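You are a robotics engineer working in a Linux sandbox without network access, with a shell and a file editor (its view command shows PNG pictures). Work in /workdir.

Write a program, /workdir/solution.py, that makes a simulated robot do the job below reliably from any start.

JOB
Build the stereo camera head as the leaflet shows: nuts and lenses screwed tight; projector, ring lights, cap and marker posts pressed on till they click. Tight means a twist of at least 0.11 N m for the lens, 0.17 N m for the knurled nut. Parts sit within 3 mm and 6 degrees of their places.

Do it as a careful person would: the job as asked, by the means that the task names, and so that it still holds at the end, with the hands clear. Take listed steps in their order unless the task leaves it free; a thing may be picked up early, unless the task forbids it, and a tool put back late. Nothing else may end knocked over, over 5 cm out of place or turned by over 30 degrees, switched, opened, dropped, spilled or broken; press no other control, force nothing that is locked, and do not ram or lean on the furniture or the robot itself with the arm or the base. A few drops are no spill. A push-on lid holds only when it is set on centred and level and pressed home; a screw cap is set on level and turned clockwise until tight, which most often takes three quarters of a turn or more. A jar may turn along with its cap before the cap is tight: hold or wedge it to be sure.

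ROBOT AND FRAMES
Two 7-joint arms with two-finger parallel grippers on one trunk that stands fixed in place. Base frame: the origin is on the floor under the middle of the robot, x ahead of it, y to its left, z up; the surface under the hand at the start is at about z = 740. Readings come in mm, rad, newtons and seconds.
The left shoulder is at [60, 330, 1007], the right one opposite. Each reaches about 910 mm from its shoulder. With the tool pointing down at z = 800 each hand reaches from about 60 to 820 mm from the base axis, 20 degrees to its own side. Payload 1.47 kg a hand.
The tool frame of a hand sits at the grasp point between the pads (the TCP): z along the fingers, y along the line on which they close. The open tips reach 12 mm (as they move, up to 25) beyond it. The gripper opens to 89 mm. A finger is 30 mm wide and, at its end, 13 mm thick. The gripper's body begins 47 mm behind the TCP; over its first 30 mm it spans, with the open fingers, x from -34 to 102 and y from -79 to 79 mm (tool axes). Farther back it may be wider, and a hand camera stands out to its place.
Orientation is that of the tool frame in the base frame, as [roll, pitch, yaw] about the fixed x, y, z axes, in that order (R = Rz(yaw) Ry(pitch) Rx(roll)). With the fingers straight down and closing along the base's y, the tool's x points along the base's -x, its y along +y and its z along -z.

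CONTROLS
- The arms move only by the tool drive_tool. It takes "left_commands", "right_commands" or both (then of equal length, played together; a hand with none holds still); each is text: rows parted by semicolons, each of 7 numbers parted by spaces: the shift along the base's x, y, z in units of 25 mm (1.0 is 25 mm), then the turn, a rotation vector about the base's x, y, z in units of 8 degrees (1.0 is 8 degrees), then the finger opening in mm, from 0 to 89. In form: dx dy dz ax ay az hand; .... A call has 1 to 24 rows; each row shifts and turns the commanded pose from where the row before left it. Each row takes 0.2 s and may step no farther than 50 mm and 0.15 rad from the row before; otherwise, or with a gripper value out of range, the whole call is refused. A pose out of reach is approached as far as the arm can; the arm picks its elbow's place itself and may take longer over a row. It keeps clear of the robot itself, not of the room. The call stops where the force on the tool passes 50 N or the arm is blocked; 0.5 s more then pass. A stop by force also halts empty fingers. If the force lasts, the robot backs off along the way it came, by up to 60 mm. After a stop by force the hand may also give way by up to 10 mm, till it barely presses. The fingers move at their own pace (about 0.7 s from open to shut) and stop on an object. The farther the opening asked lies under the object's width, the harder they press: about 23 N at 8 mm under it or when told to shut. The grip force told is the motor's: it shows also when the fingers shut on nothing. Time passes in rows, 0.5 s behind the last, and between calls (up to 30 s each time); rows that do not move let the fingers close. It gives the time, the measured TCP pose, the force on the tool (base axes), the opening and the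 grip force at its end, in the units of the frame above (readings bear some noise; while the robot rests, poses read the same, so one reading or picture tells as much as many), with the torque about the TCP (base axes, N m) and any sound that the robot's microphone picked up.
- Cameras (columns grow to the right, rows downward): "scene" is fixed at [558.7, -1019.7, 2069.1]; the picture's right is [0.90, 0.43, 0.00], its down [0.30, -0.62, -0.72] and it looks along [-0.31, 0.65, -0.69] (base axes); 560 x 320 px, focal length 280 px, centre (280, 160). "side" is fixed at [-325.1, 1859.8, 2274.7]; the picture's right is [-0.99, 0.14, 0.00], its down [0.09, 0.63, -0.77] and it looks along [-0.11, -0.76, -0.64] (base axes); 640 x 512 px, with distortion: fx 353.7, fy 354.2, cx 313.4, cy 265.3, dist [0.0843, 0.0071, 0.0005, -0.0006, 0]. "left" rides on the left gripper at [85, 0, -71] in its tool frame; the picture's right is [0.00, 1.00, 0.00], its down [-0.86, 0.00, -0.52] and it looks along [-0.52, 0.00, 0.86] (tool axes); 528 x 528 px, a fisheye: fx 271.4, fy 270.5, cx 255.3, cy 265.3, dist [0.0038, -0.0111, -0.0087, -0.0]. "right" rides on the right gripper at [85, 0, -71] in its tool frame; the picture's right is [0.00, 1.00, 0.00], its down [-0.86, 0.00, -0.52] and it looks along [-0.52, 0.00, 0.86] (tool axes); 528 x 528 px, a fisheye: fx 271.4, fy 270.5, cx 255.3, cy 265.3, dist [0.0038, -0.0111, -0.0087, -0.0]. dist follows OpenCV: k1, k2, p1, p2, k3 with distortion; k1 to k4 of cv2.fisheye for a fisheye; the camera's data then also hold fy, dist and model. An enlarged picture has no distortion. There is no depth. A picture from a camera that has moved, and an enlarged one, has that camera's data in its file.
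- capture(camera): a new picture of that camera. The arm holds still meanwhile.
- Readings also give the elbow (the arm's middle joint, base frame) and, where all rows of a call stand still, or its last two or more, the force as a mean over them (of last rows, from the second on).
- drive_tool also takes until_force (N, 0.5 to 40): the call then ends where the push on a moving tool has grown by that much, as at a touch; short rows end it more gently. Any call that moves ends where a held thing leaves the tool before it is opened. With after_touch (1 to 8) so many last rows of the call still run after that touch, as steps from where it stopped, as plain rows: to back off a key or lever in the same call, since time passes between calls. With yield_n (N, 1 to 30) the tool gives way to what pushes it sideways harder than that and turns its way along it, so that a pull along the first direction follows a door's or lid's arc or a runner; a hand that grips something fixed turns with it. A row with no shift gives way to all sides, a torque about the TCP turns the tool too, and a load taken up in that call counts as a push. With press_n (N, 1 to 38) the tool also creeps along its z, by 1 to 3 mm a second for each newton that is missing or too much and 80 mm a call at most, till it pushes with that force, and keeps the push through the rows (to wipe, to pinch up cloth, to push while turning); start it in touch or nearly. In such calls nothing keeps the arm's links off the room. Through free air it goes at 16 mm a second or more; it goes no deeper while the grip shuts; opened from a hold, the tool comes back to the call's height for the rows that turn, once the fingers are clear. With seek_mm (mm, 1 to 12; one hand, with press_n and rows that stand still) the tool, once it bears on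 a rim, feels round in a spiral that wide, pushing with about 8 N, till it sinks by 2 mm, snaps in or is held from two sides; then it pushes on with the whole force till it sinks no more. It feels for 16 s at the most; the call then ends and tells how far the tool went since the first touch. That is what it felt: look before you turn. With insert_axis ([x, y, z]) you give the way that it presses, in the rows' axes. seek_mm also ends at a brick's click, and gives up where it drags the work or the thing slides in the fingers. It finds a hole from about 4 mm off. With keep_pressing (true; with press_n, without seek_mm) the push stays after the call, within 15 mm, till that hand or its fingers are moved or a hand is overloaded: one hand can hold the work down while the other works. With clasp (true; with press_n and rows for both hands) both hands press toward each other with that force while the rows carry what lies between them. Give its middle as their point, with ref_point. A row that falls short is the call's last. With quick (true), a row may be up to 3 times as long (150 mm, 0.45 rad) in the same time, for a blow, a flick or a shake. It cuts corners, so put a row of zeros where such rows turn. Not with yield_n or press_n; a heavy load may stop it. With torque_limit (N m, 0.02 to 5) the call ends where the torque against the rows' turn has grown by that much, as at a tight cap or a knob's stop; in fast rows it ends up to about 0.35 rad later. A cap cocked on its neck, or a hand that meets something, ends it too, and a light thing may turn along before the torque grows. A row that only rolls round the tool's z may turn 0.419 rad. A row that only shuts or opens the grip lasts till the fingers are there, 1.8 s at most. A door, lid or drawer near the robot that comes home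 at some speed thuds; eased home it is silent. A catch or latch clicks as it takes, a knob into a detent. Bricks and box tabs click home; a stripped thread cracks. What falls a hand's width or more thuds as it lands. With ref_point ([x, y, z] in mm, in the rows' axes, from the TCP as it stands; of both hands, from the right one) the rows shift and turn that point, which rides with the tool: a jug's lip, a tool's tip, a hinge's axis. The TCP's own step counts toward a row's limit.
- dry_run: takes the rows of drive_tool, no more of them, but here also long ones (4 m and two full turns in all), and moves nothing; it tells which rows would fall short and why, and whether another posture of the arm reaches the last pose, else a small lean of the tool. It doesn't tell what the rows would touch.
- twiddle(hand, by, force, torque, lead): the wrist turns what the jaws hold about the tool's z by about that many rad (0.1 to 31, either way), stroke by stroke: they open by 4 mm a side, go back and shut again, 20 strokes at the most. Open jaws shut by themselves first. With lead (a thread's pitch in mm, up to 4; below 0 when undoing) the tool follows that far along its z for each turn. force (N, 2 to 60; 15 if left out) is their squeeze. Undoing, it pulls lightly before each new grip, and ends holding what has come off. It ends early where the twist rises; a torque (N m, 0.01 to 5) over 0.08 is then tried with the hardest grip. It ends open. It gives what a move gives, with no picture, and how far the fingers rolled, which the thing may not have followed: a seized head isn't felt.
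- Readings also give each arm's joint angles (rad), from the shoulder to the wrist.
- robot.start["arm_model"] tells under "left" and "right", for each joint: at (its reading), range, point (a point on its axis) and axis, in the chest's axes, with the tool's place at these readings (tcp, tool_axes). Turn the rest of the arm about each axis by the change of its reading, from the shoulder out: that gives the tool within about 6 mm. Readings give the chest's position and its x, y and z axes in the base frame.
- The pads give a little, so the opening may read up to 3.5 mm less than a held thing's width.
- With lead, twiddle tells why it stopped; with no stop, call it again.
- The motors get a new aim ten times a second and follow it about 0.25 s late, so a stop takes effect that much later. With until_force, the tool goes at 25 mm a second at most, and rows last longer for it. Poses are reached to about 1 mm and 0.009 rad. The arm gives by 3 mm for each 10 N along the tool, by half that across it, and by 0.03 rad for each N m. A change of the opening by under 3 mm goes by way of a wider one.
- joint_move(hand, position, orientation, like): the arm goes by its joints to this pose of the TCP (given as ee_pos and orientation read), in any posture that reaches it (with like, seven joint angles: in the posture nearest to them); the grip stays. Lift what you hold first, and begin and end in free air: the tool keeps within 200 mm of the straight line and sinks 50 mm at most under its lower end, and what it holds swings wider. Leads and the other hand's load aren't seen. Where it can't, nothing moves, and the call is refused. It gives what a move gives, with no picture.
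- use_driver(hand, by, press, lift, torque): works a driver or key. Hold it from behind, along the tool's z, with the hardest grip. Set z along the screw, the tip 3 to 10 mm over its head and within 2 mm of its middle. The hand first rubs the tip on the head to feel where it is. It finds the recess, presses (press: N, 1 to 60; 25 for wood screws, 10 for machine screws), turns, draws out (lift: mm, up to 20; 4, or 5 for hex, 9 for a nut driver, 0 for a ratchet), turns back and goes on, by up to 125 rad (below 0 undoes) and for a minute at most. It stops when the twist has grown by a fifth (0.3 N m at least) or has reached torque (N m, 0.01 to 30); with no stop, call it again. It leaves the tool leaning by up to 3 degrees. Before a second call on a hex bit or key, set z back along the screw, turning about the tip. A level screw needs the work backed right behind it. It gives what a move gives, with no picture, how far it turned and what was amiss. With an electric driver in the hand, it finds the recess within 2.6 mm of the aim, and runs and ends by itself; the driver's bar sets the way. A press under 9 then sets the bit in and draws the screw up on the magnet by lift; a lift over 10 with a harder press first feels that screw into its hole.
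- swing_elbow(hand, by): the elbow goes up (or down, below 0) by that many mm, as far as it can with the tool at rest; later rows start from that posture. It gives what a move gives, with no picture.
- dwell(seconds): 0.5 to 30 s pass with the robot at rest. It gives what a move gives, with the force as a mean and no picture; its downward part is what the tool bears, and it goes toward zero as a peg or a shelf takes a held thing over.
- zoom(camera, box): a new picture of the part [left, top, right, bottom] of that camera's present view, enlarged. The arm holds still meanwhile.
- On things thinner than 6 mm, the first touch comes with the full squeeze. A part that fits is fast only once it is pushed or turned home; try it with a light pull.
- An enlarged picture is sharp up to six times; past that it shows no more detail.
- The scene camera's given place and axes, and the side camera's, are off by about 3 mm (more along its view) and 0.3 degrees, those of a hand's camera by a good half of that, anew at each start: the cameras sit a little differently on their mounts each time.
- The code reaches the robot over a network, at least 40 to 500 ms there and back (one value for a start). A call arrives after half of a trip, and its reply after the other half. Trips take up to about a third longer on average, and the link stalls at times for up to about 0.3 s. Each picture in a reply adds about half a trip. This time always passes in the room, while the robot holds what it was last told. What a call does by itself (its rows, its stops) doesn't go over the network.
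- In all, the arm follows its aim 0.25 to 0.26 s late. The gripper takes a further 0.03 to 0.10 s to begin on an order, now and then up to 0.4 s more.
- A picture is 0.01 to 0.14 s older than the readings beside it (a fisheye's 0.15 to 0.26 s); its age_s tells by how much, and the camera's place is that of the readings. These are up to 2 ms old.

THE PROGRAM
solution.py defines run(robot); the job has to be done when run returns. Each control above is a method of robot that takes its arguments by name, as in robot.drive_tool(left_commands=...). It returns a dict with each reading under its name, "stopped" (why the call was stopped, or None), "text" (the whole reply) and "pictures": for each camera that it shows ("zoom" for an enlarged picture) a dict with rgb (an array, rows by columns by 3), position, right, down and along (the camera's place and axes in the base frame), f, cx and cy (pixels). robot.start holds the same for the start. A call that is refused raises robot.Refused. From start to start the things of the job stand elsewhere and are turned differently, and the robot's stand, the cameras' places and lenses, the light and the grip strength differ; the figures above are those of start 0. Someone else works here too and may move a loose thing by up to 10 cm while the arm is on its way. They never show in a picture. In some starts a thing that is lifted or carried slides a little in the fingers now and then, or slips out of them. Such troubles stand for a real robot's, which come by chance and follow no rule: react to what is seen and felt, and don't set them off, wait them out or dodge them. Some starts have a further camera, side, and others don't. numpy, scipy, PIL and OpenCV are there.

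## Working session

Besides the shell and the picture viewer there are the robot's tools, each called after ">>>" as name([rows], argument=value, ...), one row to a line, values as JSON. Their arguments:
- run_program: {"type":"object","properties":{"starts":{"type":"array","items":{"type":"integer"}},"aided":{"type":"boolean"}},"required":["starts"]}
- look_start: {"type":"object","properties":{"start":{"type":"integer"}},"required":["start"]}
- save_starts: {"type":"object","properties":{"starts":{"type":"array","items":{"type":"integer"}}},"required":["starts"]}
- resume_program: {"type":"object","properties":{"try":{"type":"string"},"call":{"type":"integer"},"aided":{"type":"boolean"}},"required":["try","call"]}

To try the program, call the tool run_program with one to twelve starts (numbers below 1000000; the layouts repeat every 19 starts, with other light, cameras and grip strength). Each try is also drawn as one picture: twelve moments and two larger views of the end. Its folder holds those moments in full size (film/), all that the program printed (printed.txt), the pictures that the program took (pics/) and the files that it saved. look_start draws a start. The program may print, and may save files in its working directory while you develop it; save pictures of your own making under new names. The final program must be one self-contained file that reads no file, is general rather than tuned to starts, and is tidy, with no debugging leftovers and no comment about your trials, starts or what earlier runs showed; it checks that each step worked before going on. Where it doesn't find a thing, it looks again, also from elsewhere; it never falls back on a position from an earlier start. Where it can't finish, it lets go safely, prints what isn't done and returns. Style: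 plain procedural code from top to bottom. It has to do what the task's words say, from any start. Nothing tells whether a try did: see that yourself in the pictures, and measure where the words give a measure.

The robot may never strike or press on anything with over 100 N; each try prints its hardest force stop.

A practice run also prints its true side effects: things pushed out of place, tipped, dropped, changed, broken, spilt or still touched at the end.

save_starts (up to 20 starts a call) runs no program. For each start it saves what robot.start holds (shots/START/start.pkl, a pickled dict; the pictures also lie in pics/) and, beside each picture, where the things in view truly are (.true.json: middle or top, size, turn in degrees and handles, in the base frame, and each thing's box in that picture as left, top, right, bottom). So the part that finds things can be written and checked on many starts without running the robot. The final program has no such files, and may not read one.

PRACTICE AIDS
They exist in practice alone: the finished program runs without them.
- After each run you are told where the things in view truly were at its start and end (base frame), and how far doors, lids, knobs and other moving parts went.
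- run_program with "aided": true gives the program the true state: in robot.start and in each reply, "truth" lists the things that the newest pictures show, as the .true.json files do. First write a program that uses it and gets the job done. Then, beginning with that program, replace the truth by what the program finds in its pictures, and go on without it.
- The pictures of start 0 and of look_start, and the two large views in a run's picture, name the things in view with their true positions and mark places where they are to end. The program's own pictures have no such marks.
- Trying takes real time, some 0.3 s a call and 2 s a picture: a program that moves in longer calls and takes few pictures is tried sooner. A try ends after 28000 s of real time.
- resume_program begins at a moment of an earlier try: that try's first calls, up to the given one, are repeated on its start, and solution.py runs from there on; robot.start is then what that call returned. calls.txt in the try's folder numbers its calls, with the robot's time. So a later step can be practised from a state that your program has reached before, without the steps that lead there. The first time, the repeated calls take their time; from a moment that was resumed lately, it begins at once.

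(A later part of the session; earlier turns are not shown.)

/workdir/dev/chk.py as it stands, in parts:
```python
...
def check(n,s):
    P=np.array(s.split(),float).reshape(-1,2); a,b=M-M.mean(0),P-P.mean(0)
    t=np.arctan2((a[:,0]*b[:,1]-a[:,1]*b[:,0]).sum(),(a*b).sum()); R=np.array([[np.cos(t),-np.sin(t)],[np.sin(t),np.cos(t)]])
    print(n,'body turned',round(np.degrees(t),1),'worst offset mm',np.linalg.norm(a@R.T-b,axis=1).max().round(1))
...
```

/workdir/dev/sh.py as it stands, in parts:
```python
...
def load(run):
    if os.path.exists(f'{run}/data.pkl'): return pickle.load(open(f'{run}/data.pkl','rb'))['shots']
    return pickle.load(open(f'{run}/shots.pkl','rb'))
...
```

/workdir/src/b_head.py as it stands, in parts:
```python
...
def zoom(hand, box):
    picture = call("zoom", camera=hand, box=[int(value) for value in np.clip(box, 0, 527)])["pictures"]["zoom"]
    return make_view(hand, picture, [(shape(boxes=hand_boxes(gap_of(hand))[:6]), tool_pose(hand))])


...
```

View /workdir/runs/039_start505/film.png

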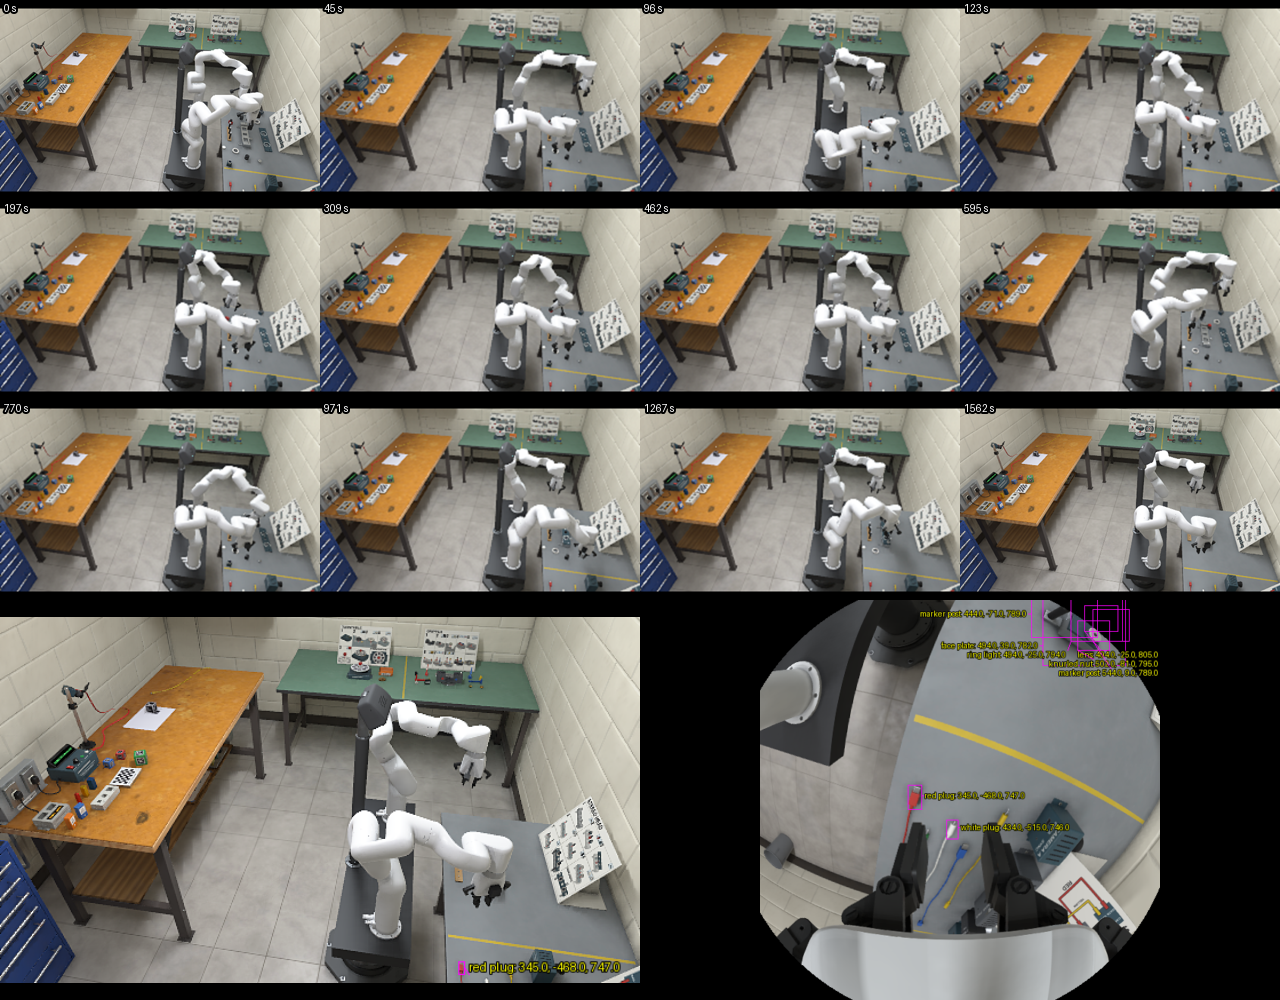

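```bash
cd /workdir; python3 - <<'EOF'
import glob,cv2,numpy as np
ims=[]
for n in range(503,513):
    f=sorted(glob.glob(f'runs/039_start{n}/pics/*zoom*.png'),key=lambda p:int(p.split('/')[-1].split('_')[0]))[-1]
    im=cv2.resize(cv2.imread(f),(320,320)); cv2.putText(im,str(n),(5,20),0,0.7,(0,255,255),2); ims.append(im)
cv2.imwrite('v/final39.png',np.vstack([np.hstack(ims[:5]),np.hstack(ims[5:])]))
EOF
```

```text
(no output)
```

View /workdir/v/final39.png

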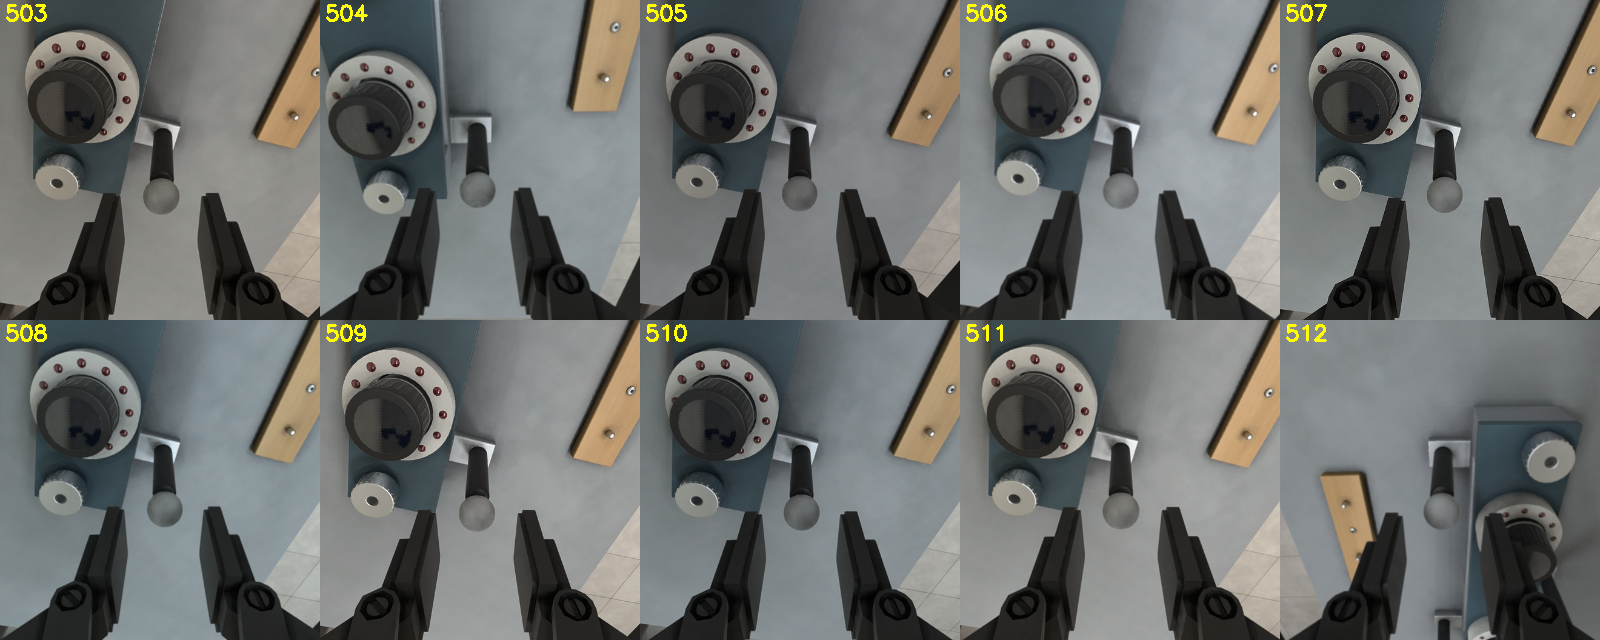

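>>> run_program(starts=[513,514,515,516,517,518,519,520,521,534])

```text
start 513: the program ran to its end; ended at 873 s after 460 calls; force stops 0; side effects: none; picture: runs/040_start513/film.png
truly, at the start (base frame, mm): face plate middle [738.0, 13.0, 744.0], turned -90.0 degrees; camera module middle [699.0, 272.0, 761.0], turned 164.0 degrees; camera module middle [553.0, -229.0, 761.0], turned 30.0 degrees; dot projector middle [468.0, 179.0, 765.0], turned 91.0 degrees; diffuser cap middle [429.0, 112.0, 746.0], turned 123.0 degrees; lens middle [523.0, 299.0, 759.0], turned -42.0 degrees; ring light middle [545.0, 182.0, 747.0], turned -178.0 degrees; knurled nut middle [610.0, 293.0, 748.0], turned -43.0 degrees; lens middle [575.0, -403.0, 759.0], turned 93.0 degrees; ring light middle [741.0, -201.0, 747.0], turned 48.0 degrees; knurled nut middle [621.0, -211.0, 748.0], turned 160.0 degrees; marker post middle [460.0, 50.0, 789.0], turned 90.0 degrees; marker post middle [460.0, -10.0, 789.0], turned 90.0 degrees; marker post middle [460.0, -70.0, 789.0], turned 90.0 degrees; stereo head body middle [595.0, -10.0, 767.0], turned -90.0 degrees
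truly, at the end (base frame, mm): face plate middle [594.0, -12.0, 782.0], turned -90.0 degrees; camera module middle [594.0, 52.0, 769.0], turned 91.0 degrees; camera module middle [594.0, -76.0, 769.0], turned 91.0 degrees; dot projector middle [594.0, -12.0, 773.0], turned 90.0 degrees; diffuser cap middle [594.0, -12.0, 795.0], turned 108.0 degrees; lens middle [594.0, 52.0, 805.0], turned -55.0 degrees; ring light middle [594.0, 52.0, 794.0], turned 168.0 degrees; knurled nut middle [601.0, 108.0, 795.0], turned -79.0 degrees; lens middle [594.0, -76.0, 805.0], turned 125.0 degrees; ring light middle [595.0, -76.0, 794.0], turned 78.0 degrees; knurled nut middle [602.0, -132.0, 795.0], turned 159.0 degrees; marker post middle [544.0, 88.0, 789.0], turned 105.0 degrees; marker post middle [544.0, -122.0, 789.0], turned 75.0 degrees; marker post middle [644.0, -41.0, 789.0], turned 75.0 degrees; red plug middle [445.0, -518.0, 747.0], turned 0.0 degrees; white plug middle [534.0, -565.0, 746.0], turned 0.0 degrees
The stereo camera head is built.

start 514: the program ran to its end; ended at 991 s after 478 calls; force stops 0; side effects: none; picture: runs/040_start514/film.png
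truly, at the start (base frame, mm): face plate middle [696.0, -49.0, 744.0], turned -95.0 degrees; camera module middle [573.0, 181.0, 761.0], turned -66.0 degrees; camera module middle [539.0, -236.0, 761.0], turned -160.0 degrees; dot projector middle [388.0, 311.0, 765.0], turned 79.0 degrees; diffuser cap middle [450.0, -119.0, 746.0], turned 88.0 degrees; lens middle [619.0, 255.0, 759.0], turned -58.0 degrees; ring light middle [465.0, 245.0, 747.0], turned 0.0 degrees; knurled nut middle [763.0, 245.0, 748.0], turned 171.0 degrees; lens middle [569.0, -413.0, 759.0], turned -94.0 degrees; ring light middle [696.0, -261.0, 747.0], turned 68.0 degrees; knurled nut middle [459.0, -218.0, 748.0], turned 133.0 degrees; marker post middle [410.0, 50.0, 789.0], turned 90.0 degrees; marker post middle [410.0, -10.0, 789.0], turned 90.0 degrees; marker post middle [410.0, -70.0, 789.0], turned 90.0 degrees; stereo head body middle [545.0, -10.0, 767.0], turned -90.0 degrees
truly, at the end (base frame, mm): face plate middle [544.0, -9.0, 782.0], turned -90.0 degrees; camera module middle [544.0, 55.0, 769.0], turned -88.0 degrees; camera module middle [544.0, -73.0, 769.0], turned -88.0 degrees; dot projector middle [544.0, -9.0, 773.0], turned 90.0 degrees; diffuser cap middle [544.0, -9.0, 795.0], turned -168.0 degrees; lens middle [544.0, 55.0, 805.0], turned -71.0 degrees; ring light middle [544.0, 55.0, 794.0], turned -16.0 degrees; knurled nut middle [552.0, 111.0, 795.0], turned 85.0 degrees; lens middle [544.0, -73.0, 805.0], turned -63.0 degrees; ring light middle [544.0, -73.0, 794.0], turned 83.0 degrees; knurled nut middle [552.0, -129.0, 795.0], turned 113.0 degrees; marker post middle [494.0, 91.0, 789.0], turned 105.0 degrees; marker post middle [494.0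, -119.0, 789.0], turned 75.0 degrees; marker post middle [594.0, -39.0, 789.0], turned 75.0 degrees; red plug middle [395.0, -518.0, 747.0], turned 0.0 degrees; white plug middle [484.0, -565.0, 746.0], turned 0.0 degrees
Trying again: the camera module is not where it was.
The stereo camera head is built.

start 515: the program ran to its end; ended at 940 s after 478 calls; force stops 0; side effects: none; picture: runs/040_start515/film.png
truly, at the start (base frame, mm): face plate middle [617.0, -70.0, 744.0], turned 92.0 degrees; camera module middle [362.0, 140.0, 761.0], turned -52.0 degrees; camera module middle [458.0, -305.0, 761.0], turned 78.0 degrees; dot projector middle [643.0, 110.0, 765.0], turned 36.0 degrees; diffuser cap middle [364.0, -420.0, 746.0], turned 129.0 degrees; lens middle [439.0, 184.0, 759.0], turned -12.0 degrees; ring light middle [705.0, 193.0, 747.0], turned -118.0 degrees; knurled nut middle [447.0, 118.0, 748.0], turned 156.0 degrees; lens middle [535.0, -321.0, 759.0], turned -46.0 degrees; ring light middle [657.0, -268.0, 747.0], turned 152.0 degrees; knurled nut middle [656.0, -368.0, 748.0], turned 141.0 degrees; marker post middle [360.0, -50.0, 789.0], turned 90.0 degrees; marker post middle [360.0, -110.0, 789.0], turned 90.0 degrees; marker post middle [360.0, -170.0, 789.0], turned 90.0 degrees; stereo head body middle [495.0, -110.0, 767.0], turned -90.0 degrees
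truly, at the end (base frame, mm): face plate middle [494.0, -111.0, 782.0], turned -90.0 degrees; camera module middle [494.0, -47.0, 769.0], turned -90.0 degrees; camera module middle [493.0, -175.0, 769.0], turned 91.0 degrees; dot projector middle [493.0, -111.0, 773.0], turned 89.0 degrees; diffuser cap middle [493.0, -111.0, 795.0], turned 174.0 degrees; lens middle [494.0, -47.0, 805.0], turned -25.0 degrees; ring light middle [494.0, -47.0, 794.0], turned 166.0 degrees; knurled nut middle [502.0, 9.0, 795.0], turned 103.0 degrees; lens middle [493.0, -175.0, 805.0], turned -15.0 degrees; ring light middle [494.0, -175.0, 794.0], turned 166.0 degrees; knurled nut middle [500.0, -231.0, 795.0], turned 135.0 degrees; marker post middle [444.0, -10.0, 789.0], turned 89.0 degrees; marker post middle [442.0, -220.0, 789.0], turned 59.0 degrees; marker post middle [543.0, -141.0, 789.0], turned 89.0 degrees; stereo head body middle [493.0, -111.0, 767.0], turned -90.0 degrees; red plug middle [345.0, -618.0, 747.0], turned 0.0 degrees
Trying again: the ring light is not where it was.
The stereo camera head is built.

start 516: the program ran to its end; ended at 972 s after 506 calls; force stops 0; side effects: none; picture: runs/040_start516/film.png
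truly, at the start (base frame, mm): face plate middle [736.0, 71.0, 744.0], turned -78.0 degrees; camera module middle [476.0, 245.0, 761.0], turned -76.0 degrees; camera module middle [494.0, -229.0, 761.0], turned -55.0 degrees; dot projector middle [512.0, 363.0, 765.0], turned -70.0 degrees; diffuser cap middle [731.0, -155.0, 746.0], turned 158.0 degrees; lens middle [550.0, 235.0, 759.0], turned 8.0 degrees; ring light middle [651.0, 306.0, 747.0], turned 72.0 degrees; knurled nut middle [729.0, 264.0, 748.0], turned -154.0 degrees; lens middle [765.0, -224.0, 759.0], turned 133.0 degrees; ring light middle [536.0, -367.0, 747.0], turned 34.0 degrees; knurled nut middle [527.0, -138.0, 748.0], turned -88.0 degrees; marker post middle [460.0, 100.0, 789.0], turned 90.0 degrees; marker post middle [460.0, 40.0, 789.0], turned 90.0 degrees; marker post middle [460.0, -20.0, 789.0], turned 90.0 degrees; stereo head body middle [595.0, 40.0, 767.0], turned -90.0 degrees
truly, at the end (base frame, mm): face plate middle [593.0, 41.0, 782.0], turned -89.0 degrees; camera module middle [593.0, 105.0, 769.0], turned -88.0 degrees; camera module middle [595.0, -23.0, 769.0], turned 3.0 degrees; dot projector middle [593.0, 41.0, 773.0], turned 91.0 degrees; diffuser cap middle [593.0, 41.0, 795.0], turned -171.0 degrees; lens middle [593.0, 105.0, 805.0], turned -8.0 degrees; ring light middle [592.0, 105.0, 794.0], turned 43.0 degrees; knurled nut middle [599.0, 161.0, 795.0], turned 154.0 degrees; lens middle [595.0, -23.0, 805.0], turned 165.0 degrees; ring light middle [595.0, -23.0, 794.0], turned 64.0 degrees; knurled nut middle [604.0, -79.0, 795.0], turned -109.0 degrees; marker post middle [542.0, 140.0, 789.0], turned 90.0 degrees; marker post middle [545.0,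 -70.0, 789.0], turned 76.0 degrees; marker post middle [644.0, 12.0, 789.0], turned 106.0 degrees; red plug middle [445.0, -468.0, 747.0], turned 0.0 degrees; white plug middle [534.0, -515.0, 746.0], turned 0.0 degrees
Trying again: the projector slipped out of the fingers.
The stereo camera head is built.

start 517: the program ran to its end; ended at 822 s after 438 calls; force stops 0; side effects: none; picture: runs/040_start517/film.png
truly, at the start (base frame, mm): face plate middle [561.0, 89.0, 744.0], turned -89.0 degrees; camera module middle [553.0, 299.0, 761.0], turned 16.0 degrees; camera module middle [304.0, -190.0, 761.0], turned -18.0 degrees; dot projector middle [375.0, 370.0, 765.0], turned 148.0 degrees; diffuser cap middle [590.0, -90.0, 746.0], turned -110.0 degrees; lens middle [393.0, 265.0, 759.0], turned 172.0 degrees; ring light middle [673.0, 182.0, 747.0], turned -96.0 degrees; knurled nut middle [461.0, 262.0, 748.0], turned -99.0 degrees; lens middle [539.0, -249.0, 759.0], turned -177.0 degrees; ring light middle [382.0, -88.0, 747.0], turned -90.0 degrees; knurled nut middle [407.0, -191.0, 748.0], turned 73.0 degrees; marker post middle [310.0, 150.0, 789.0], turned 90.0 degrees; marker post middle [310.0, 90.0, 789.0], turned 90.0 degrees; marker post middle [310.0, 30.0, 789.0], turned 90.0 degrees; stereo head body middle [445.0, 90.0, 767.0], turned -90.0 degrees; yellow plug middle [472.0, -408.0, 746.0], turned 0.0 degrees
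truly, at the end (base frame, mm): face plate middle [443.0, 89.0, 782.0], turned -91.0 degrees; camera module middle [444.0, 153.0, 769.0], turned 0.0 degrees; camera module middle [442.0, 26.0, 769.0], turned 1.0 degrees; dot projector middle [443.0, 90.0, 773.0], turned 89.0 degrees; diffuser cap middle [443.0, 90.0, 795.0], turned -82.0 degrees; lens middle [444.0, 153.0, 805.0], turned 158.0 degrees; ring light middle [444.0, 153.0, 794.0], turned -112.0 degrees; knurled nut middle [452.0, 210.0, 795.0], turned -113.0 degrees; lens middle [442.0, 26.0, 805.0], turned -146.0 degrees; ring light middle [442.0, 25.0, 794.0], turned -91.0 degrees; knurled nut middle [449.0, -30.0, 795.0], turned 68.0 degrees; marker post middle [394.0, 190.0, 789.0], turned 104.0 degrees; marker post middle [391.0, -20.0, 789.0], turned 90.0 degrees; marker post middle [492.0, 59.0, 789.0], turned 119.0 degrees; red plug middle [295.0, -418.0, 747.0], turned 0.0 degrees; yellow plug middle [472.0, -408.0, 746.0], turned 0.0 degrees
The stereo camera head is built.

start 518: the program ran to its end; ended at 907 s after 446 calls; force stops 0; side effects: none; picture: runs/040_start518/film.png
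truly, at the start (base frame, mm): face plate middle [622.0, 176.0, 744.0], turned -96.0 degrees; camera module middle [700.0, 353.0, 761.0], turned -113.0 degrees; camera module middle [347.0, -288.0, 761.0], turned 155.0 degrees; dot projector middle [451.0, 379.0, 765.0], turned -25.0 degrees; diffuser cap middle [485.0, -110.0, 746.0], turned 131.0 degrees; lens middle [394.0, 215.0, 759.0], turned -153.0 degrees; ring light middle [403.0, 301.0, 747.0], turned 55.0 degrees; knurled nut middle [469.0, 302.0, 748.0], turned 180.0 degrees; lens middle [409.0, -145.0, 759.0], turned 107.0 degrees; ring light middle [566.0, -110.0, 747.0], turned -157.0 degrees; knurled nut middle [445.0, -201.0, 748.0], turned -148.0 degrees; marker post middle [360.0, 150.0, 789.0], turned 90.0 degrees; marker post middle [360.0, 90.0, 789.0], turned 90.0 degrees; marker post middle [360.0, 30.0, 789.0], turned 90.0 degrees; stereo head body middle [495.0, 90.0, 767.0], turned -90.0 degrees; leaflet middle [849.0, -10.0, 873.0], turned -82.0 degrees
truly, at the end (base frame, mm): face plate middle [490.0, 87.0, 782.0], turned -88.0 degrees; camera module middle [488.0, 151.0, 769.0], turned -178.0 degrees; camera module middle [492.0, 24.0, 769.0], turned -178.0 degrees; dot projector middle [490.0, 88.0, 773.0], turned -88.0 degrees; diffuser cap middle [490.0, 88.0, 795.0], turned 147.0 degrees; lens middle [488.0, 151.0, 805.0], turned -151.0 degrees; ring light middle [488.0, 151.0, 794.0], turned 42.0 degrees; knurled nut middle [495.0, 208.0, 795.0], turned 135.0 degrees; lens middle [492.0, 24.0, 805.0], turned 124.0 degrees; ring light middle [492.0, 23.0, 794.0], turned -139.0 degrees; knurled nut middle [502.0, -32.0, 795.0], turned -144.0 degrees; marker post middle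 [438.0, 186.0, 789.0], turned 91.0 degrees; marker post middle [443.0, -24.0, 789.0], turned 92.0 degrees; marker post middle [541.0, 59.0, 789.0], turned 106.0 degrees; red plug middle [345.0, -418.0, 747.0], turned 0.0 degrees; white plug middle [434.0, -465.0, 746.0], turned 0.0 degrees
The stereo camera head is built.

start 519: the program ran to its end; ended at 1500 s after 744 calls; force stops 0; side effects: none; picture: runs/040_start519/film.png
truly, at the start (base frame, mm): face plate middle [668.0, 57.0, 744.0], turned -95.0 degrees; camera module middle [461.0, 201.0, 761.0], turned -96.0 degrees; camera module middle [602.0, -204.0, 761.0], turned 87.0 degrees; dot projector middle [611.0, 332.0, 765.0], turned 83.0 degrees; diffuser cap middle [592.0, 46.0, 746.0], turned 71.0 degrees; lens middle [541.0, 281.0, 759.0], turned -58.0 degrees; ring light middle [627.0, 254.0, 747.0], turned -135.0 degrees; knurled nut middle [378.0, 189.0, 748.0], turned -64.0 degrees; lens middle [622.0, -272.0, 759.0], turned -144.0 degrees; ring light middle [493.0, -258.0, 747.0], turned -69.0 degrees; knurled nut middle [332.0, -388.0, 748.0], turned -172.0 degrees; marker post middle [360.0, 50.0, 789.0], turned 90.0 degrees; marker post middle [360.0, -10.0, 789.0], turned 90.0 degrees; marker post middle [360.0, -70.0, 789.0], turned 90.0 degrees; stereo head body middle [495.0, -10.0, 767.0], turned -90.0 degrees
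truly, at the end (base frame, mm): face plate middle [492.0, -11.0, 782.0], turned -90.0 degrees; camera module middle [493.0, 54.0, 769.0], turned -90.0 degrees; camera module middle [492.0, -74.0, 769.0], turned 90.0 degrees; dot projector middle [492.0, -10.0, 773.0], turned 89.0 degrees; diffuser cap middle [492.0, -10.0, 795.0], turned 41.0 degrees; lens middle [493.0, 54.0, 805.0], turned -73.0 degrees; ring light middle [493.0, 53.0, 794.0], turned -150.0 degrees; knurled nut middle [501.0, 110.0, 795.0], turned -101.0 degrees; lens middle [492.0, -74.0, 805.0], turned -129.0 degrees; ring light middle [492.0, -75.0, 794.0], turned -55.0 degrees; knurled nut middle [499.0, -130.0, 795.0], turned -161.0 degrees; marker post middle [443.0, 90.0, 789.0], turned 103.0 degrees; marker post middle [441.0, -120.0, 789.0], turned 75.0 degrees; marker post middle [542.0, -40.0, 789.0], turned 74.0 degrees; red plug middle [345.0, -518.0, 747.0], turned 0.0 degrees; yellow plug middle [522.0, -508.0, 746.0], turned 0.0 degrees
Trying again: the marker post does not get home.
Trying again: the marker post does not get home.
The stereo camera head is built.

start 520: the program ran to its end; ended at 903 s after 453 calls; force stops 0; side effects: none; picture: runs/040_start520/film.png
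truly, at the start (base frame, mm): face plate middle [662.0, -9.0, 744.0], turned 69.0 degrees; camera module middle [453.0, 308.0, 761.0], turned 152.0 degrees; camera module middle [383.0, -55.0, 761.0], turned 111.0 degrees; dot projector middle [387.0, 261.0, 765.0], turned -161.0 degrees; diffuser cap middle [597.0, -195.0, 746.0], turned 148.0 degrees; lens middle [372.0, 431.0, 759.0], turned -176.0 degrees; ring light middle [683.0, 261.0, 747.0], turned 116.0 degrees; knurled nut middle [526.0, 363.0, 748.0], turned 58.0 degrees; lens middle [394.0, -251.0, 759.0], turned -98.0 degrees; ring light middle [392.0, -145.0, 747.0], turned 111.0 degrees; knurled nut middle [401.0, 104.0, 748.0], turned -63.0 degrees; marker post middle [360.0, 150.0, 789.0], turned 90.0 degrees; marker post middle [360.0, 90.0, 789.0], turned 90.0 degrees; marker post middle [360.0, 30.0, 789.0], turned 90.0 degrees; stereo head body middle [495.0, 90.0, 767.0], turned -90.0 degrees; yellow plug middle [522.0, -408.0, 746.0], turned 0.0 degrees
truly, at the end (base frame, mm): face plate middle [492.0, 89.0, 782.0], turned -90.0 degrees; camera module middle [493.0, 153.0, 769.0], turned 91.0 degrees; camera module middle [493.0, 25.0, 769.0], turned 91.0 degrees; dot projector middle [493.0, 89.0, 773.0], turned -89.0 degrees; diffuser cap middle [493.0, 89.0, 795.0], turned 177.0 degrees; lens middle [493.0, 153.0, 805.0], turned 140.0 degrees; ring light middle [492.0, 153.0, 794.0], turned 100.0 degrees; knurled nut middle [501.0, 209.0, 795.0], turned 7.0 degrees; lens middle [493.0, 25.0, 805.0], turned -66.0 degrees; ring light middle [493.0, 25.0, 794.0], turned 126.0 degrees; knurled nut middle [502.0, -31.0, 795.0], turned -170.0 degrees; marker post middle [443.0, 189.0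, 789.0], turned 89.0 degrees; marker post middle [444.0, -21.0, 789.0], turned 90.0 degrees; marker post middle [543.0, 59.0, 789.0], turned 105.0 degrees; red plug middle [345.0, -418.0, 747.0], turned 0.0 degrees; white plug middle [434.0, -465.0, 746.0], turned 0.0 degrees
The stereo camera head is built.

start 521: the program ran to its end; ended at 1112 s after 533 calls; force stops 0; side effects: none; picture: runs/040_start521/film.png
truly, at the start (base frame, mm): face plate middle [737.0, -101.0, 744.0], turned -96.0 degrees; camera module middle [409.0, 231.0, 761.0], turned 85.0 degrees; camera module middle [393.0, -228.0, 761.0], turned -54.0 degrees; dot projector middle [441.0, 312.0, 765.0], turned -143.0 degrees; diffuser cap middle [649.0, -7.0, 746.0], turned 154.0 degrees; lens middle [503.0, 298.0, 759.0], turned 47.0 degrees; ring light middle [696.0, 165.0, 747.0], turned -83.0 degrees; knurled nut middle [526.0, 351.0, 748.0], turned -87.0 degrees; lens middle [476.0, -345.0, 759.0], turned -49.0 degrees; ring light middle [424.0, -100.0, 747.0], turned -8.0 degrees; knurled nut middle [451.0, -163.0, 748.0], turned 88.0 degrees; marker post middle [410.0, 100.0, 789.0], turned 90.0 degrees; marker post middle [410.0, 40.0, 789.0], turned 90.0 degrees; marker post middle [410.0, -20.0, 789.0], turned 90.0 degrees; stereo head body middle [545.0, 40.0, 767.0], turned -90.0 degrees; red plug middle [395.0, -468.0, 747.0], turned 0.0 degrees
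truly, at the end (base frame, mm): face plate middle [543.0, 43.0, 782.0], turned -90.0 degrees; camera module middle [543.0, 106.0, 769.0], turned 91.0 degrees; camera module middle [542.0, -22.0, 769.0], turned 0.0 degrees; dot projector middle [543.0, 42.0, 773.0], turned -91.0 degrees; diffuser cap middle [543.0, 42.0, 795.0], turned -140.0 degrees; lens middle [543.0, 106.0, 805.0], turned 32.0 degrees; ring light middle [543.0, 107.0, 794.0], turned -99.0 degrees; knurled nut middle [552.0, 162.0, 795.0], turned -99.0 degrees; lens middle [542.0, -22.0, 805.0], turned -3.0 degrees; ring light middle [542.0, -21.0, 794.0], turned 21.0 degrees; knurled nut middle [550.0, -78.0, 795.0], turned 51.0 degrees; marker post middle [494.0, 143.0, 789.0], turned 104.0 degrees; marker post middle [492.0, -67.0, 789.0], turned 74.0 degrees; marker post middle [592.0, 12.0, 789.0], turned 86.0 degrees; red plug middle [395.0, -468.0, 747.0], turned 0.0 degrees; white plug middle [484.0, -515.0, 746.0], turned 0.0 degrees
Trying again: the camera module slipped out of the fingers.
Trying again: the cap is not where it was.
The stereo camera head is built.

start 534: the program ran to its end; ended at 994 s after 471 calls; force stops 0; side effects: none; picture: runs/040_start534/film.png
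truly, at the start (base frame, mm): face plate middle [617.0, -70.0, 744.0], turned 92.0 degrees; camera module middle [362.0, 140.0, 761.0], turned -52.0 degrees; camera module middle [458.0, -305.0, 761.0], turned 78.0 degrees; dot projector middle [643.0, 110.0, 765.0], turned 36.0 degrees; diffuser cap middle [364.0, -420.0, 746.0], turned 129.0 degrees; lens middle [439.0, 184.0, 759.0], turned -12.0 degrees; ring light middle [705.0, 193.0, 747.0], turned -118.0 degrees; knurled nut middle [447.0, 118.0, 748.0], turned 156.0 degrees; lens middle [535.0, -321.0, 759.0], turned -46.0 degrees; ring light middle [657.0, -268.0, 747.0], turned 152.0 degrees; knurled nut middle [656.0, -368.0, 748.0], turned 141.0 degrees; marker post middle [360.0, -50.0, 789.0], turned 90.0 degrees; marker post middle [360.0, -110.0, 789.0], turned 90.0 degrees; marker post middle [360.0, -170.0, 789.0], turned 90.0 degrees; stereo head body middle [495.0, -110.0, 767.0], turned -90.0 degrees
truly, at the end (base frame, mm): face plate middle [494.0, -110.0, 782.0], turned -90.0 degrees; camera module middle [494.0, -46.0, 769.0], turned -90.0 degrees; camera module middle [493.0, -174.0, 769.0], turned 91.0 degrees; dot projector middle [493.0, -110.0, 773.0], turned 90.0 degrees; diffuser cap middle [493.0, -110.0, 795.0], turned 175.0 degrees; lens middle [494.0, -46.0, 805.0], turned -26.0 degrees; ring light middle [494.0, -46.0, 794.0], turned -148.0 degrees; knurled nut middle [501.0, 10.0, 795.0], turned 108.0 degrees; lens middle [493.0, -174.0, 805.0], turned -15.0 degrees; ring light middle [494.0, -174.0, 794.0], turned 166.0 degrees; knurled nut middle [501.0, -230.0, 795.0], turned 149.0 degrees; marker post middle [443.0, -10.0, 789.0], turned 90.0 degrees; marker post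 middle [443.0, -220.0, 789.0], turned 60.0 degrees; marker post middle [543.0, -140.0, 789.0], turned 90.0 degrees; stereo head body middle [493.0, -110.0, 767.0], turned -90.0 degrees; yellow plug middle [522.0, -608.0, 746.0], turned 0.0 degrees
Trying again: the camera module is not where it was.
The stereo camera head is built.
```

```bash
cd /workdir; cat > dev/chk40.py <<'EOF'
from chk import check
for n,s in {
513:"594 -12 594 52 594 -76 594 -12 594 -12 594 52 594 52 601 108 594 -76 595 -76 602 -132 544 88 544 -122 644 -41",
514:"544 -9 544 55 544 -73 544 -9 544 -9 544 55 544 55 552 111 544 -73 544 -73 552 -129 494 91 494 -119 594 -39",
515:"494 -111 494 -47 493 -175 493 -111 493 -111 494 -47 494 -47 502 9 493 -175 494 -175 500 -231 444 -10 442 -220 543 -141",
516:"593 41 593 105 595 -23 593 41 593 41 593 105 592 105 599 161 595 -23 595 -23 604 -79 542 140 545 -70 644 12",
517:"443 89 444 153 442 26 443 90 443 90 444 153 444 153 452 210 442 26 442 25 449 -30 394 190 391 -20 492 59",
518:"490 87 488 151 492 24 490 88 490 88 488 151 488 151 495 208 492 24 492 23 502 -32 438 186 443 -24 541 59",
519:"492 -11 493 54 492 -74 492 -10 492 -10 493 54 493 53 501 110 492 -74 492 -75 499 -130 443 90 441 -120 542 -40",
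520:"492 89 493 153 493 25 493 89 493 89 493 153 492 153 501 209 493 25 493 25 502 -31 443 189 444 -21 543 59",
521:"543 43 543 106 542 -22 543 42 543 42 543 106 543 107 552 162 542 -22 542 -21 550 -78 494 143 492 -67 592 12",
534:"494 -110 494 -46 493 -174 493 -110 493 -110 494 -46 494 -46 501 10 493 -174 494 -174 501 -230 443 -10 443 -220 543 -140"}.items(): check(n,s)
EOF
(cd dev; python3 chk40.py); python3 - <<'EOF'
import json,glob
calls=[l.split() for l in open('/workdir/runs/040_start519/calls.txt')]
s=''
for c in calls[355:]:
    if c and c[0].isdigit():
        k={'drive_tool':'d','zoom':'Z','capture':'C','joint_move':'J','dry_run':'r'}.get(c[3],c[3])
        s+= f" [{c[0]}:{float(c[1]):.0f}s]Z" if k=='Z' else k
print(s)
for f in sorted(glob.glob('/workdir/runs/040_start519/pics/*zoom.json'))[-75:]:
    j=json.load(open(f)); print(f.split('/')[-1][:3],[round(x) for x in j['position']],end=' | ')
EOF
sed -n 627,670p src/b_head.py; cat dev/pics4.py
```

```text
513 body turned 0.2 worst offset mm 0.8
514 body turned 0.0 worst offset mm 0.3
515 body turned -0.5 worst offset mm 1.2
516 body turned 1.0 worst offset mm 0.6
517 body turned -0.8 worst offset mm 0.9
518 body turned 1.6 worst offset mm 0.7
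519 body turned -0.4 worst offset mm 0.8
520 body turned 0.2 worst offset mm 1.0
521 body turned -0.5 worst offset mm 0.7
534 body turned -0.1 worst offset mm 0.7
dd [358:825s]Zd [360:828s]Zdddddd [367:840s]Z [368:841s]Zdddddddd [377:857s]Zddd [381:870s]Zd [383:874s]Zddddddd [391:888s]Z [392:888s]Zdddddd [399:900s]Zdd [402:908s]Zd [404:911s]Zddddddd [412:922s]Z [413:923s]Zdddddd [420:935s]Zddd [424:944s]Zd [426:947s]Zddddddd [434:959s]Z [435:960s]Zdddddd [442:980s]Zdd [445:984s]Zd [447:987s]Zddddddd [455:998s]Z [456:999s]Zdddddddd [465:1016s]Zdd [468:1020s]Zd [470:1023s]Zddddddd [478:1035s]Z [479:1036s]Zdddddd [486:1048s]Zdd [489:1052s]Zd [491:1055s]Zddddddd [499:1066s]Z [500:1067s]Zdddddd [507:1082s]Zdd [510:1086s]Zd [512:1089s]Zddddddd [520:1100s]Z [521:1101s]Zdddddddd [530:1117s]Zdd [533:1121s]Zd [535:1124s]Zddddddd [543:1135s]Z [544:1136s]Zdddddd [551:1156s]Zdd [554:1161s]Zd [556:1164s]Zddddddd [564:1175s]Z [565:1176s]Zddddddddd [575:1202s]Z [576:1202s]Z [577:1203s]Z [578:1204s]Zdd [581:1210s]Z [582:1211s]Z [583:1211s]Z [584:1212s]Zdd [587:1232s]Zd [589:1236s]Zd [591:1239s]Zdddddddddddd [604:1262s]Zdd [607:1266s]Zd [609:1269s]Zddddddd [617:1280s]Z [618:1281s]Zddddddd [626:1294s]Zdd [629:1299s]Zd [631:1302s]Zddddddd [639:1314s]Z [640:1314s]Zdddddd [647:1326s]Zdd [650:1330s]Zd [652:1334s]Zddddddd [660:1345s]Z [661:1346s]Zdddddd [668:1362s]Zdd [671:1366s]Zd [673:1369s]Zddddddd [681:1380s]Z [682:1381s]Zdddddd [689:1393s]Zdd [692:1398s]Zd [694:1401s]Zddddddd [702:1412s]Z [703:1413s]Zdddddddddd [714:1437s]Z [715:1437s]Z [716:1438s]Z [717:1439s]Zdd [720:1445s]Z [721:1446s]Z [722:1446s]Z [723:1447s]Zdd [726:1466s]Zd [728:1470s]Zd [730:1473s]Zdddddddddddd [743:1496s]Zd
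503 [467, 6, 934] | 504 [467, 6, 934] | 513 [467, 5, 931] | 516 [467, 6, 953] | 518 [468, 6, 929] | 527 [467, 6, 933] | 528 [467, 6, 933] | 535 [466, 6, 932] | 538 [468, 6, 954] | 540 [468, 5, 928] | 548 [467, 6, 932] | 549 [467, 6, 933] | 556 [464, 5, 930] | 560 [466, 6, 953] | 562 [467, 6, 929] | 570 [467, 5, 933] | 571 [467, 5, 933] | 580 [464, 4, 932] | 583 [466, 5, 953] | 585 [468, 6, 929] | 593 [467, 6, 934] | 594 [467, 5, 934] | 602 [465, 7, 931] | 605 [468, 6, 953] | 607 [468, 6, 929] | 615 [467, 6, 933] | 616 [467, 6, 934] | 627 [234, 182, 1190] | 628 [234, 182, 1190] | 629 [233, -182, 1191] | 630 [233, -182, 1191] | 633 [493, 183, 1191] | 634 [493, 183, 1191] | 635 [493, -183, 1191] | 636 [493, -183, 1191] | 639 [450, 16, 942] | 641 [468, 6, 956] | 643 [468, 6, 932] | 656 [468, 6, 924] | 660 [469, 8, 949] | 662 [470, 7, 926] | 670 [467, 6, 931] | 671 [467, 6, 931] | 679 [464, 7, 932] | 682 [466, 7, 953] | 684 [466, 7, 929] | 692 [466, 6, 933] | 693 [466, 6, 933] | 700 [465, 4, 932] | 703 [466, 6, 953] | 706 [466, 7, 928] | 714 [466, 5, 932] | 715 [466, 5, 933] | 722 [467, 4, 931] | 725 [466, 7, 954] | 727 [466, 7, 929] | 735 [466, 7, 934] | 736 [466, 7, 934] | 743 [464, 6, 933] | 746 [467, 7, 953] | 748 [467, 7, 929] | 757 [466, 6, 933] | 758 [466, 6, 933] | 769 [234, 183, 1191] | 770 [234, 183, 1191] | 771 [232, -182, 1192] | 772 [232, -182, 1192] | 775 [493, 182, 1190] | 776 [493, 182, 1190] | 777 [493, -181, 1191] | 778 [493, -181, 1191] | 781 [448, 18, 942] | 783 [446, 5, 956] | 785 [445, 4, 931] | 799 [445, 4, 934] | def measure_body(view, form):
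    """The body slides easily, so it is measured again whenever it is about to be worked on. Gives its
    pose as this picture shows it, which includes the error in the camera's height."""
    place, score = best_fit(form, nudged(state.body, 8), view, leeway_of(10, 10, 2, 0, 0, 3), 6.0, enough=0.58)
    if score < 0.45:
        raise Trouble("the body is not where it was")
    state.body = laid_flat(place)
    return place


def measure_thing(hand, thing):
    """Measures a part from close by. A long one shows even a small error in the camera's height,
    which its fit has to allow for."""
    spec, leeway = KINDS[thing.name], resting_leeway(thing.pose)
    view = look(hand, middle_of(spec, thing.pose), 14 + max(spec.size[1], 0.55 * spec.size[2], 25))
    view = screened(view, *pieces_near(thing.pose, thing))
    slack = leeway_of(0, 0, 2 * is_long(spec), 0, 0, 0)
    place, score = best_fit(spec.shape, nudged(thing.pose, 4), view, leeway + slack, 4.0, enough=0.65)
    if score < 0.47:
        raise Trouble(f"the {thing.name} is not where it was")
    thing.pose = place if tilt(thing.pose) > 0.5 else raised(place, thing.pose[2, 3] - place[2, 3])


def inspect(view, thing, spot):
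    """Measures how a part that has been let go sits on the body. Gives its height over its seat
    if it is centred and upright there, else None."""
    spec = KINDS[thing.name]
    if thing.name == "face plate":
        height = spec.seat if thing.fast else thing.pose[2, 3] - state.table
        body = laid_flat(measure_body(view, shape(assembly(), moved(PLATE, 0, 0, height))))
    else:
        body = measure_body(screened(view, (spec.shape, thing.pose)), assembly())
    seat, view = body @ pose((*spot, spec.seat)), screened(view, (assembly(), body))
    expected = thing.pose[2, 3] - seat[2, 3]
    heights = sorted(np.arange(0, spec.rim - spec.seat + 3, 2.5), key=lambda height: abs(height - expected))
    starts = [pose(seat[:3, 3] + UP * height, thing.pose[:3, :3]) for height in heights]
    thing.pose, score = best_fit(spec.shape, [*starts, thing.pose], view, leeway_of(4, 4, 4, 3, 3, 3), 3.0)
    if score < 0.5:
        raise Trouble(f"the {thing.name} is not where it was put")
    if apart(thing.pose, seat) > (4.5 if spec.pitch else 2.7) or tilt(thing.pose) > 5:
        return None
    centred = pose((*seat[:2, 3], thing.pose[2, 3]), turn("z", heading(thing.pose)))
    thing.pose = fit(spec.shape, centred, [view], leeway_of(0.15, 0.15, 3, 0, 0, 2), 2.0)
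    return thing.pose[2, 3] - seat[2, 3]
import sys,glob,os,cv2,numpy as np
run=sys.argv[1]; ns=list(map(int,sys.argv[2].split(','))); d='/workdir/runs/'+run
Z=[int(l.split()[0]) for l in open(d+'/calls.txt') if l.split()[-1]=='zoom']
F=sorted(glob.glob(d+'/pics/*_zoom.png'),key=lambda f:int(os.path.basename(f).split('_')[0]))
ims=[]
for n in ns:
    im=cv2.resize(cv2.imread(F[Z.index(n)]),(380,380)); cv2.putText(im,str(n),(5,20),0,0.7,(0,255,255),2); ims.append(im)
while len(ims)%4: ims.append(0*ims[0])
cv2.imwrite('/workdir/v/a.png',np.vstack([np.hstack(ims[i:i+4]) for i in range(0,len(ims),4)]))
```

```bash
cd /workdir; python3 dev/pics4.py 040_start519 377,392,399,413,420,442,465,587,604,689,726,743; sed -n 557,583p src/b_head.py; cat dev/t52.py
```

```text
def seat_view(name, spot, offset=0):
    """A picture of a part's place: from where the working hand is if that is close by, else from
    a side that the offset chooses."""
    centre, radius = middle_of(KINDS[name], seat_of(name, spot)), max(90, KINDS[name].size[1])
    if np.linalg.norm(tool_pose(state.worker)[:3, 3] - centre) < 120:
        return look(state.worker, centre, radius)
    return look_from(nearer_hand(centre), centre, radius, 125 + offset, 170, 25)


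def look_on_seat(name, spot, offset):
    """Looks whether a part that has been lost sight of is on its place already, and notes it if so."""
    thing, view = Record(name=name, pose=seat_of(name, spot), fast=False), seat_view(name, spot, offset)
    try:
        height = inspect(view, thing, spot)
    except Trouble:
        return False
    if height is None or colour_match(KINDS[name].shape, thing.pose, [screened(view, (assembly(), state.body))]) < 0.35:
        return False
    state.things.append(thing)
    return True


def on_seat(name, spot):
    """The known parts of this kind that stand on this place, well or badly."""
    return [thing for thing in known(name) if apart(thing.pose, seat_of(name, spot)) < 5 and tilt(thing.pose) < 8]


exec(open('/workdir/dev/t36.py').read().split('def job')[0])
ims=[]
for arg in sys.argv[1:]:
    run,call=arg.split(':'); call=int(call)
    start,R=replay(run); C=pickle.load(open(f'/workdir/runs/{run}/cases.pkl','rb'))
    c=[c for c in C if c['call']==call][0]
    S,T=setup(run,c,R); spec=KINDS[c['name']]
    s,p=best_pose(c['name'],S,pose((np.mean(c['area'][:2]),np.mean(c['area'][2:]),740)))
    V=[screened(v,*pieces_near(p)) for v in S.views]
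    print(call,T,round(s,2),middle_of(spec,p),round(tilt(p)),p[:3,2],'like',[round(float(likeness(spec.shape,p,[v])),2) for v in V],'col',colour_match(spec.shape,p,V),'bur',share_buried(spec,p),'low',lowest_point(spec.shape,p))
    for v in V: ims.append(draw(v,[(spec.shape,p)],1))
tile(ims,'/workdir/v/a.png',3,500)
```

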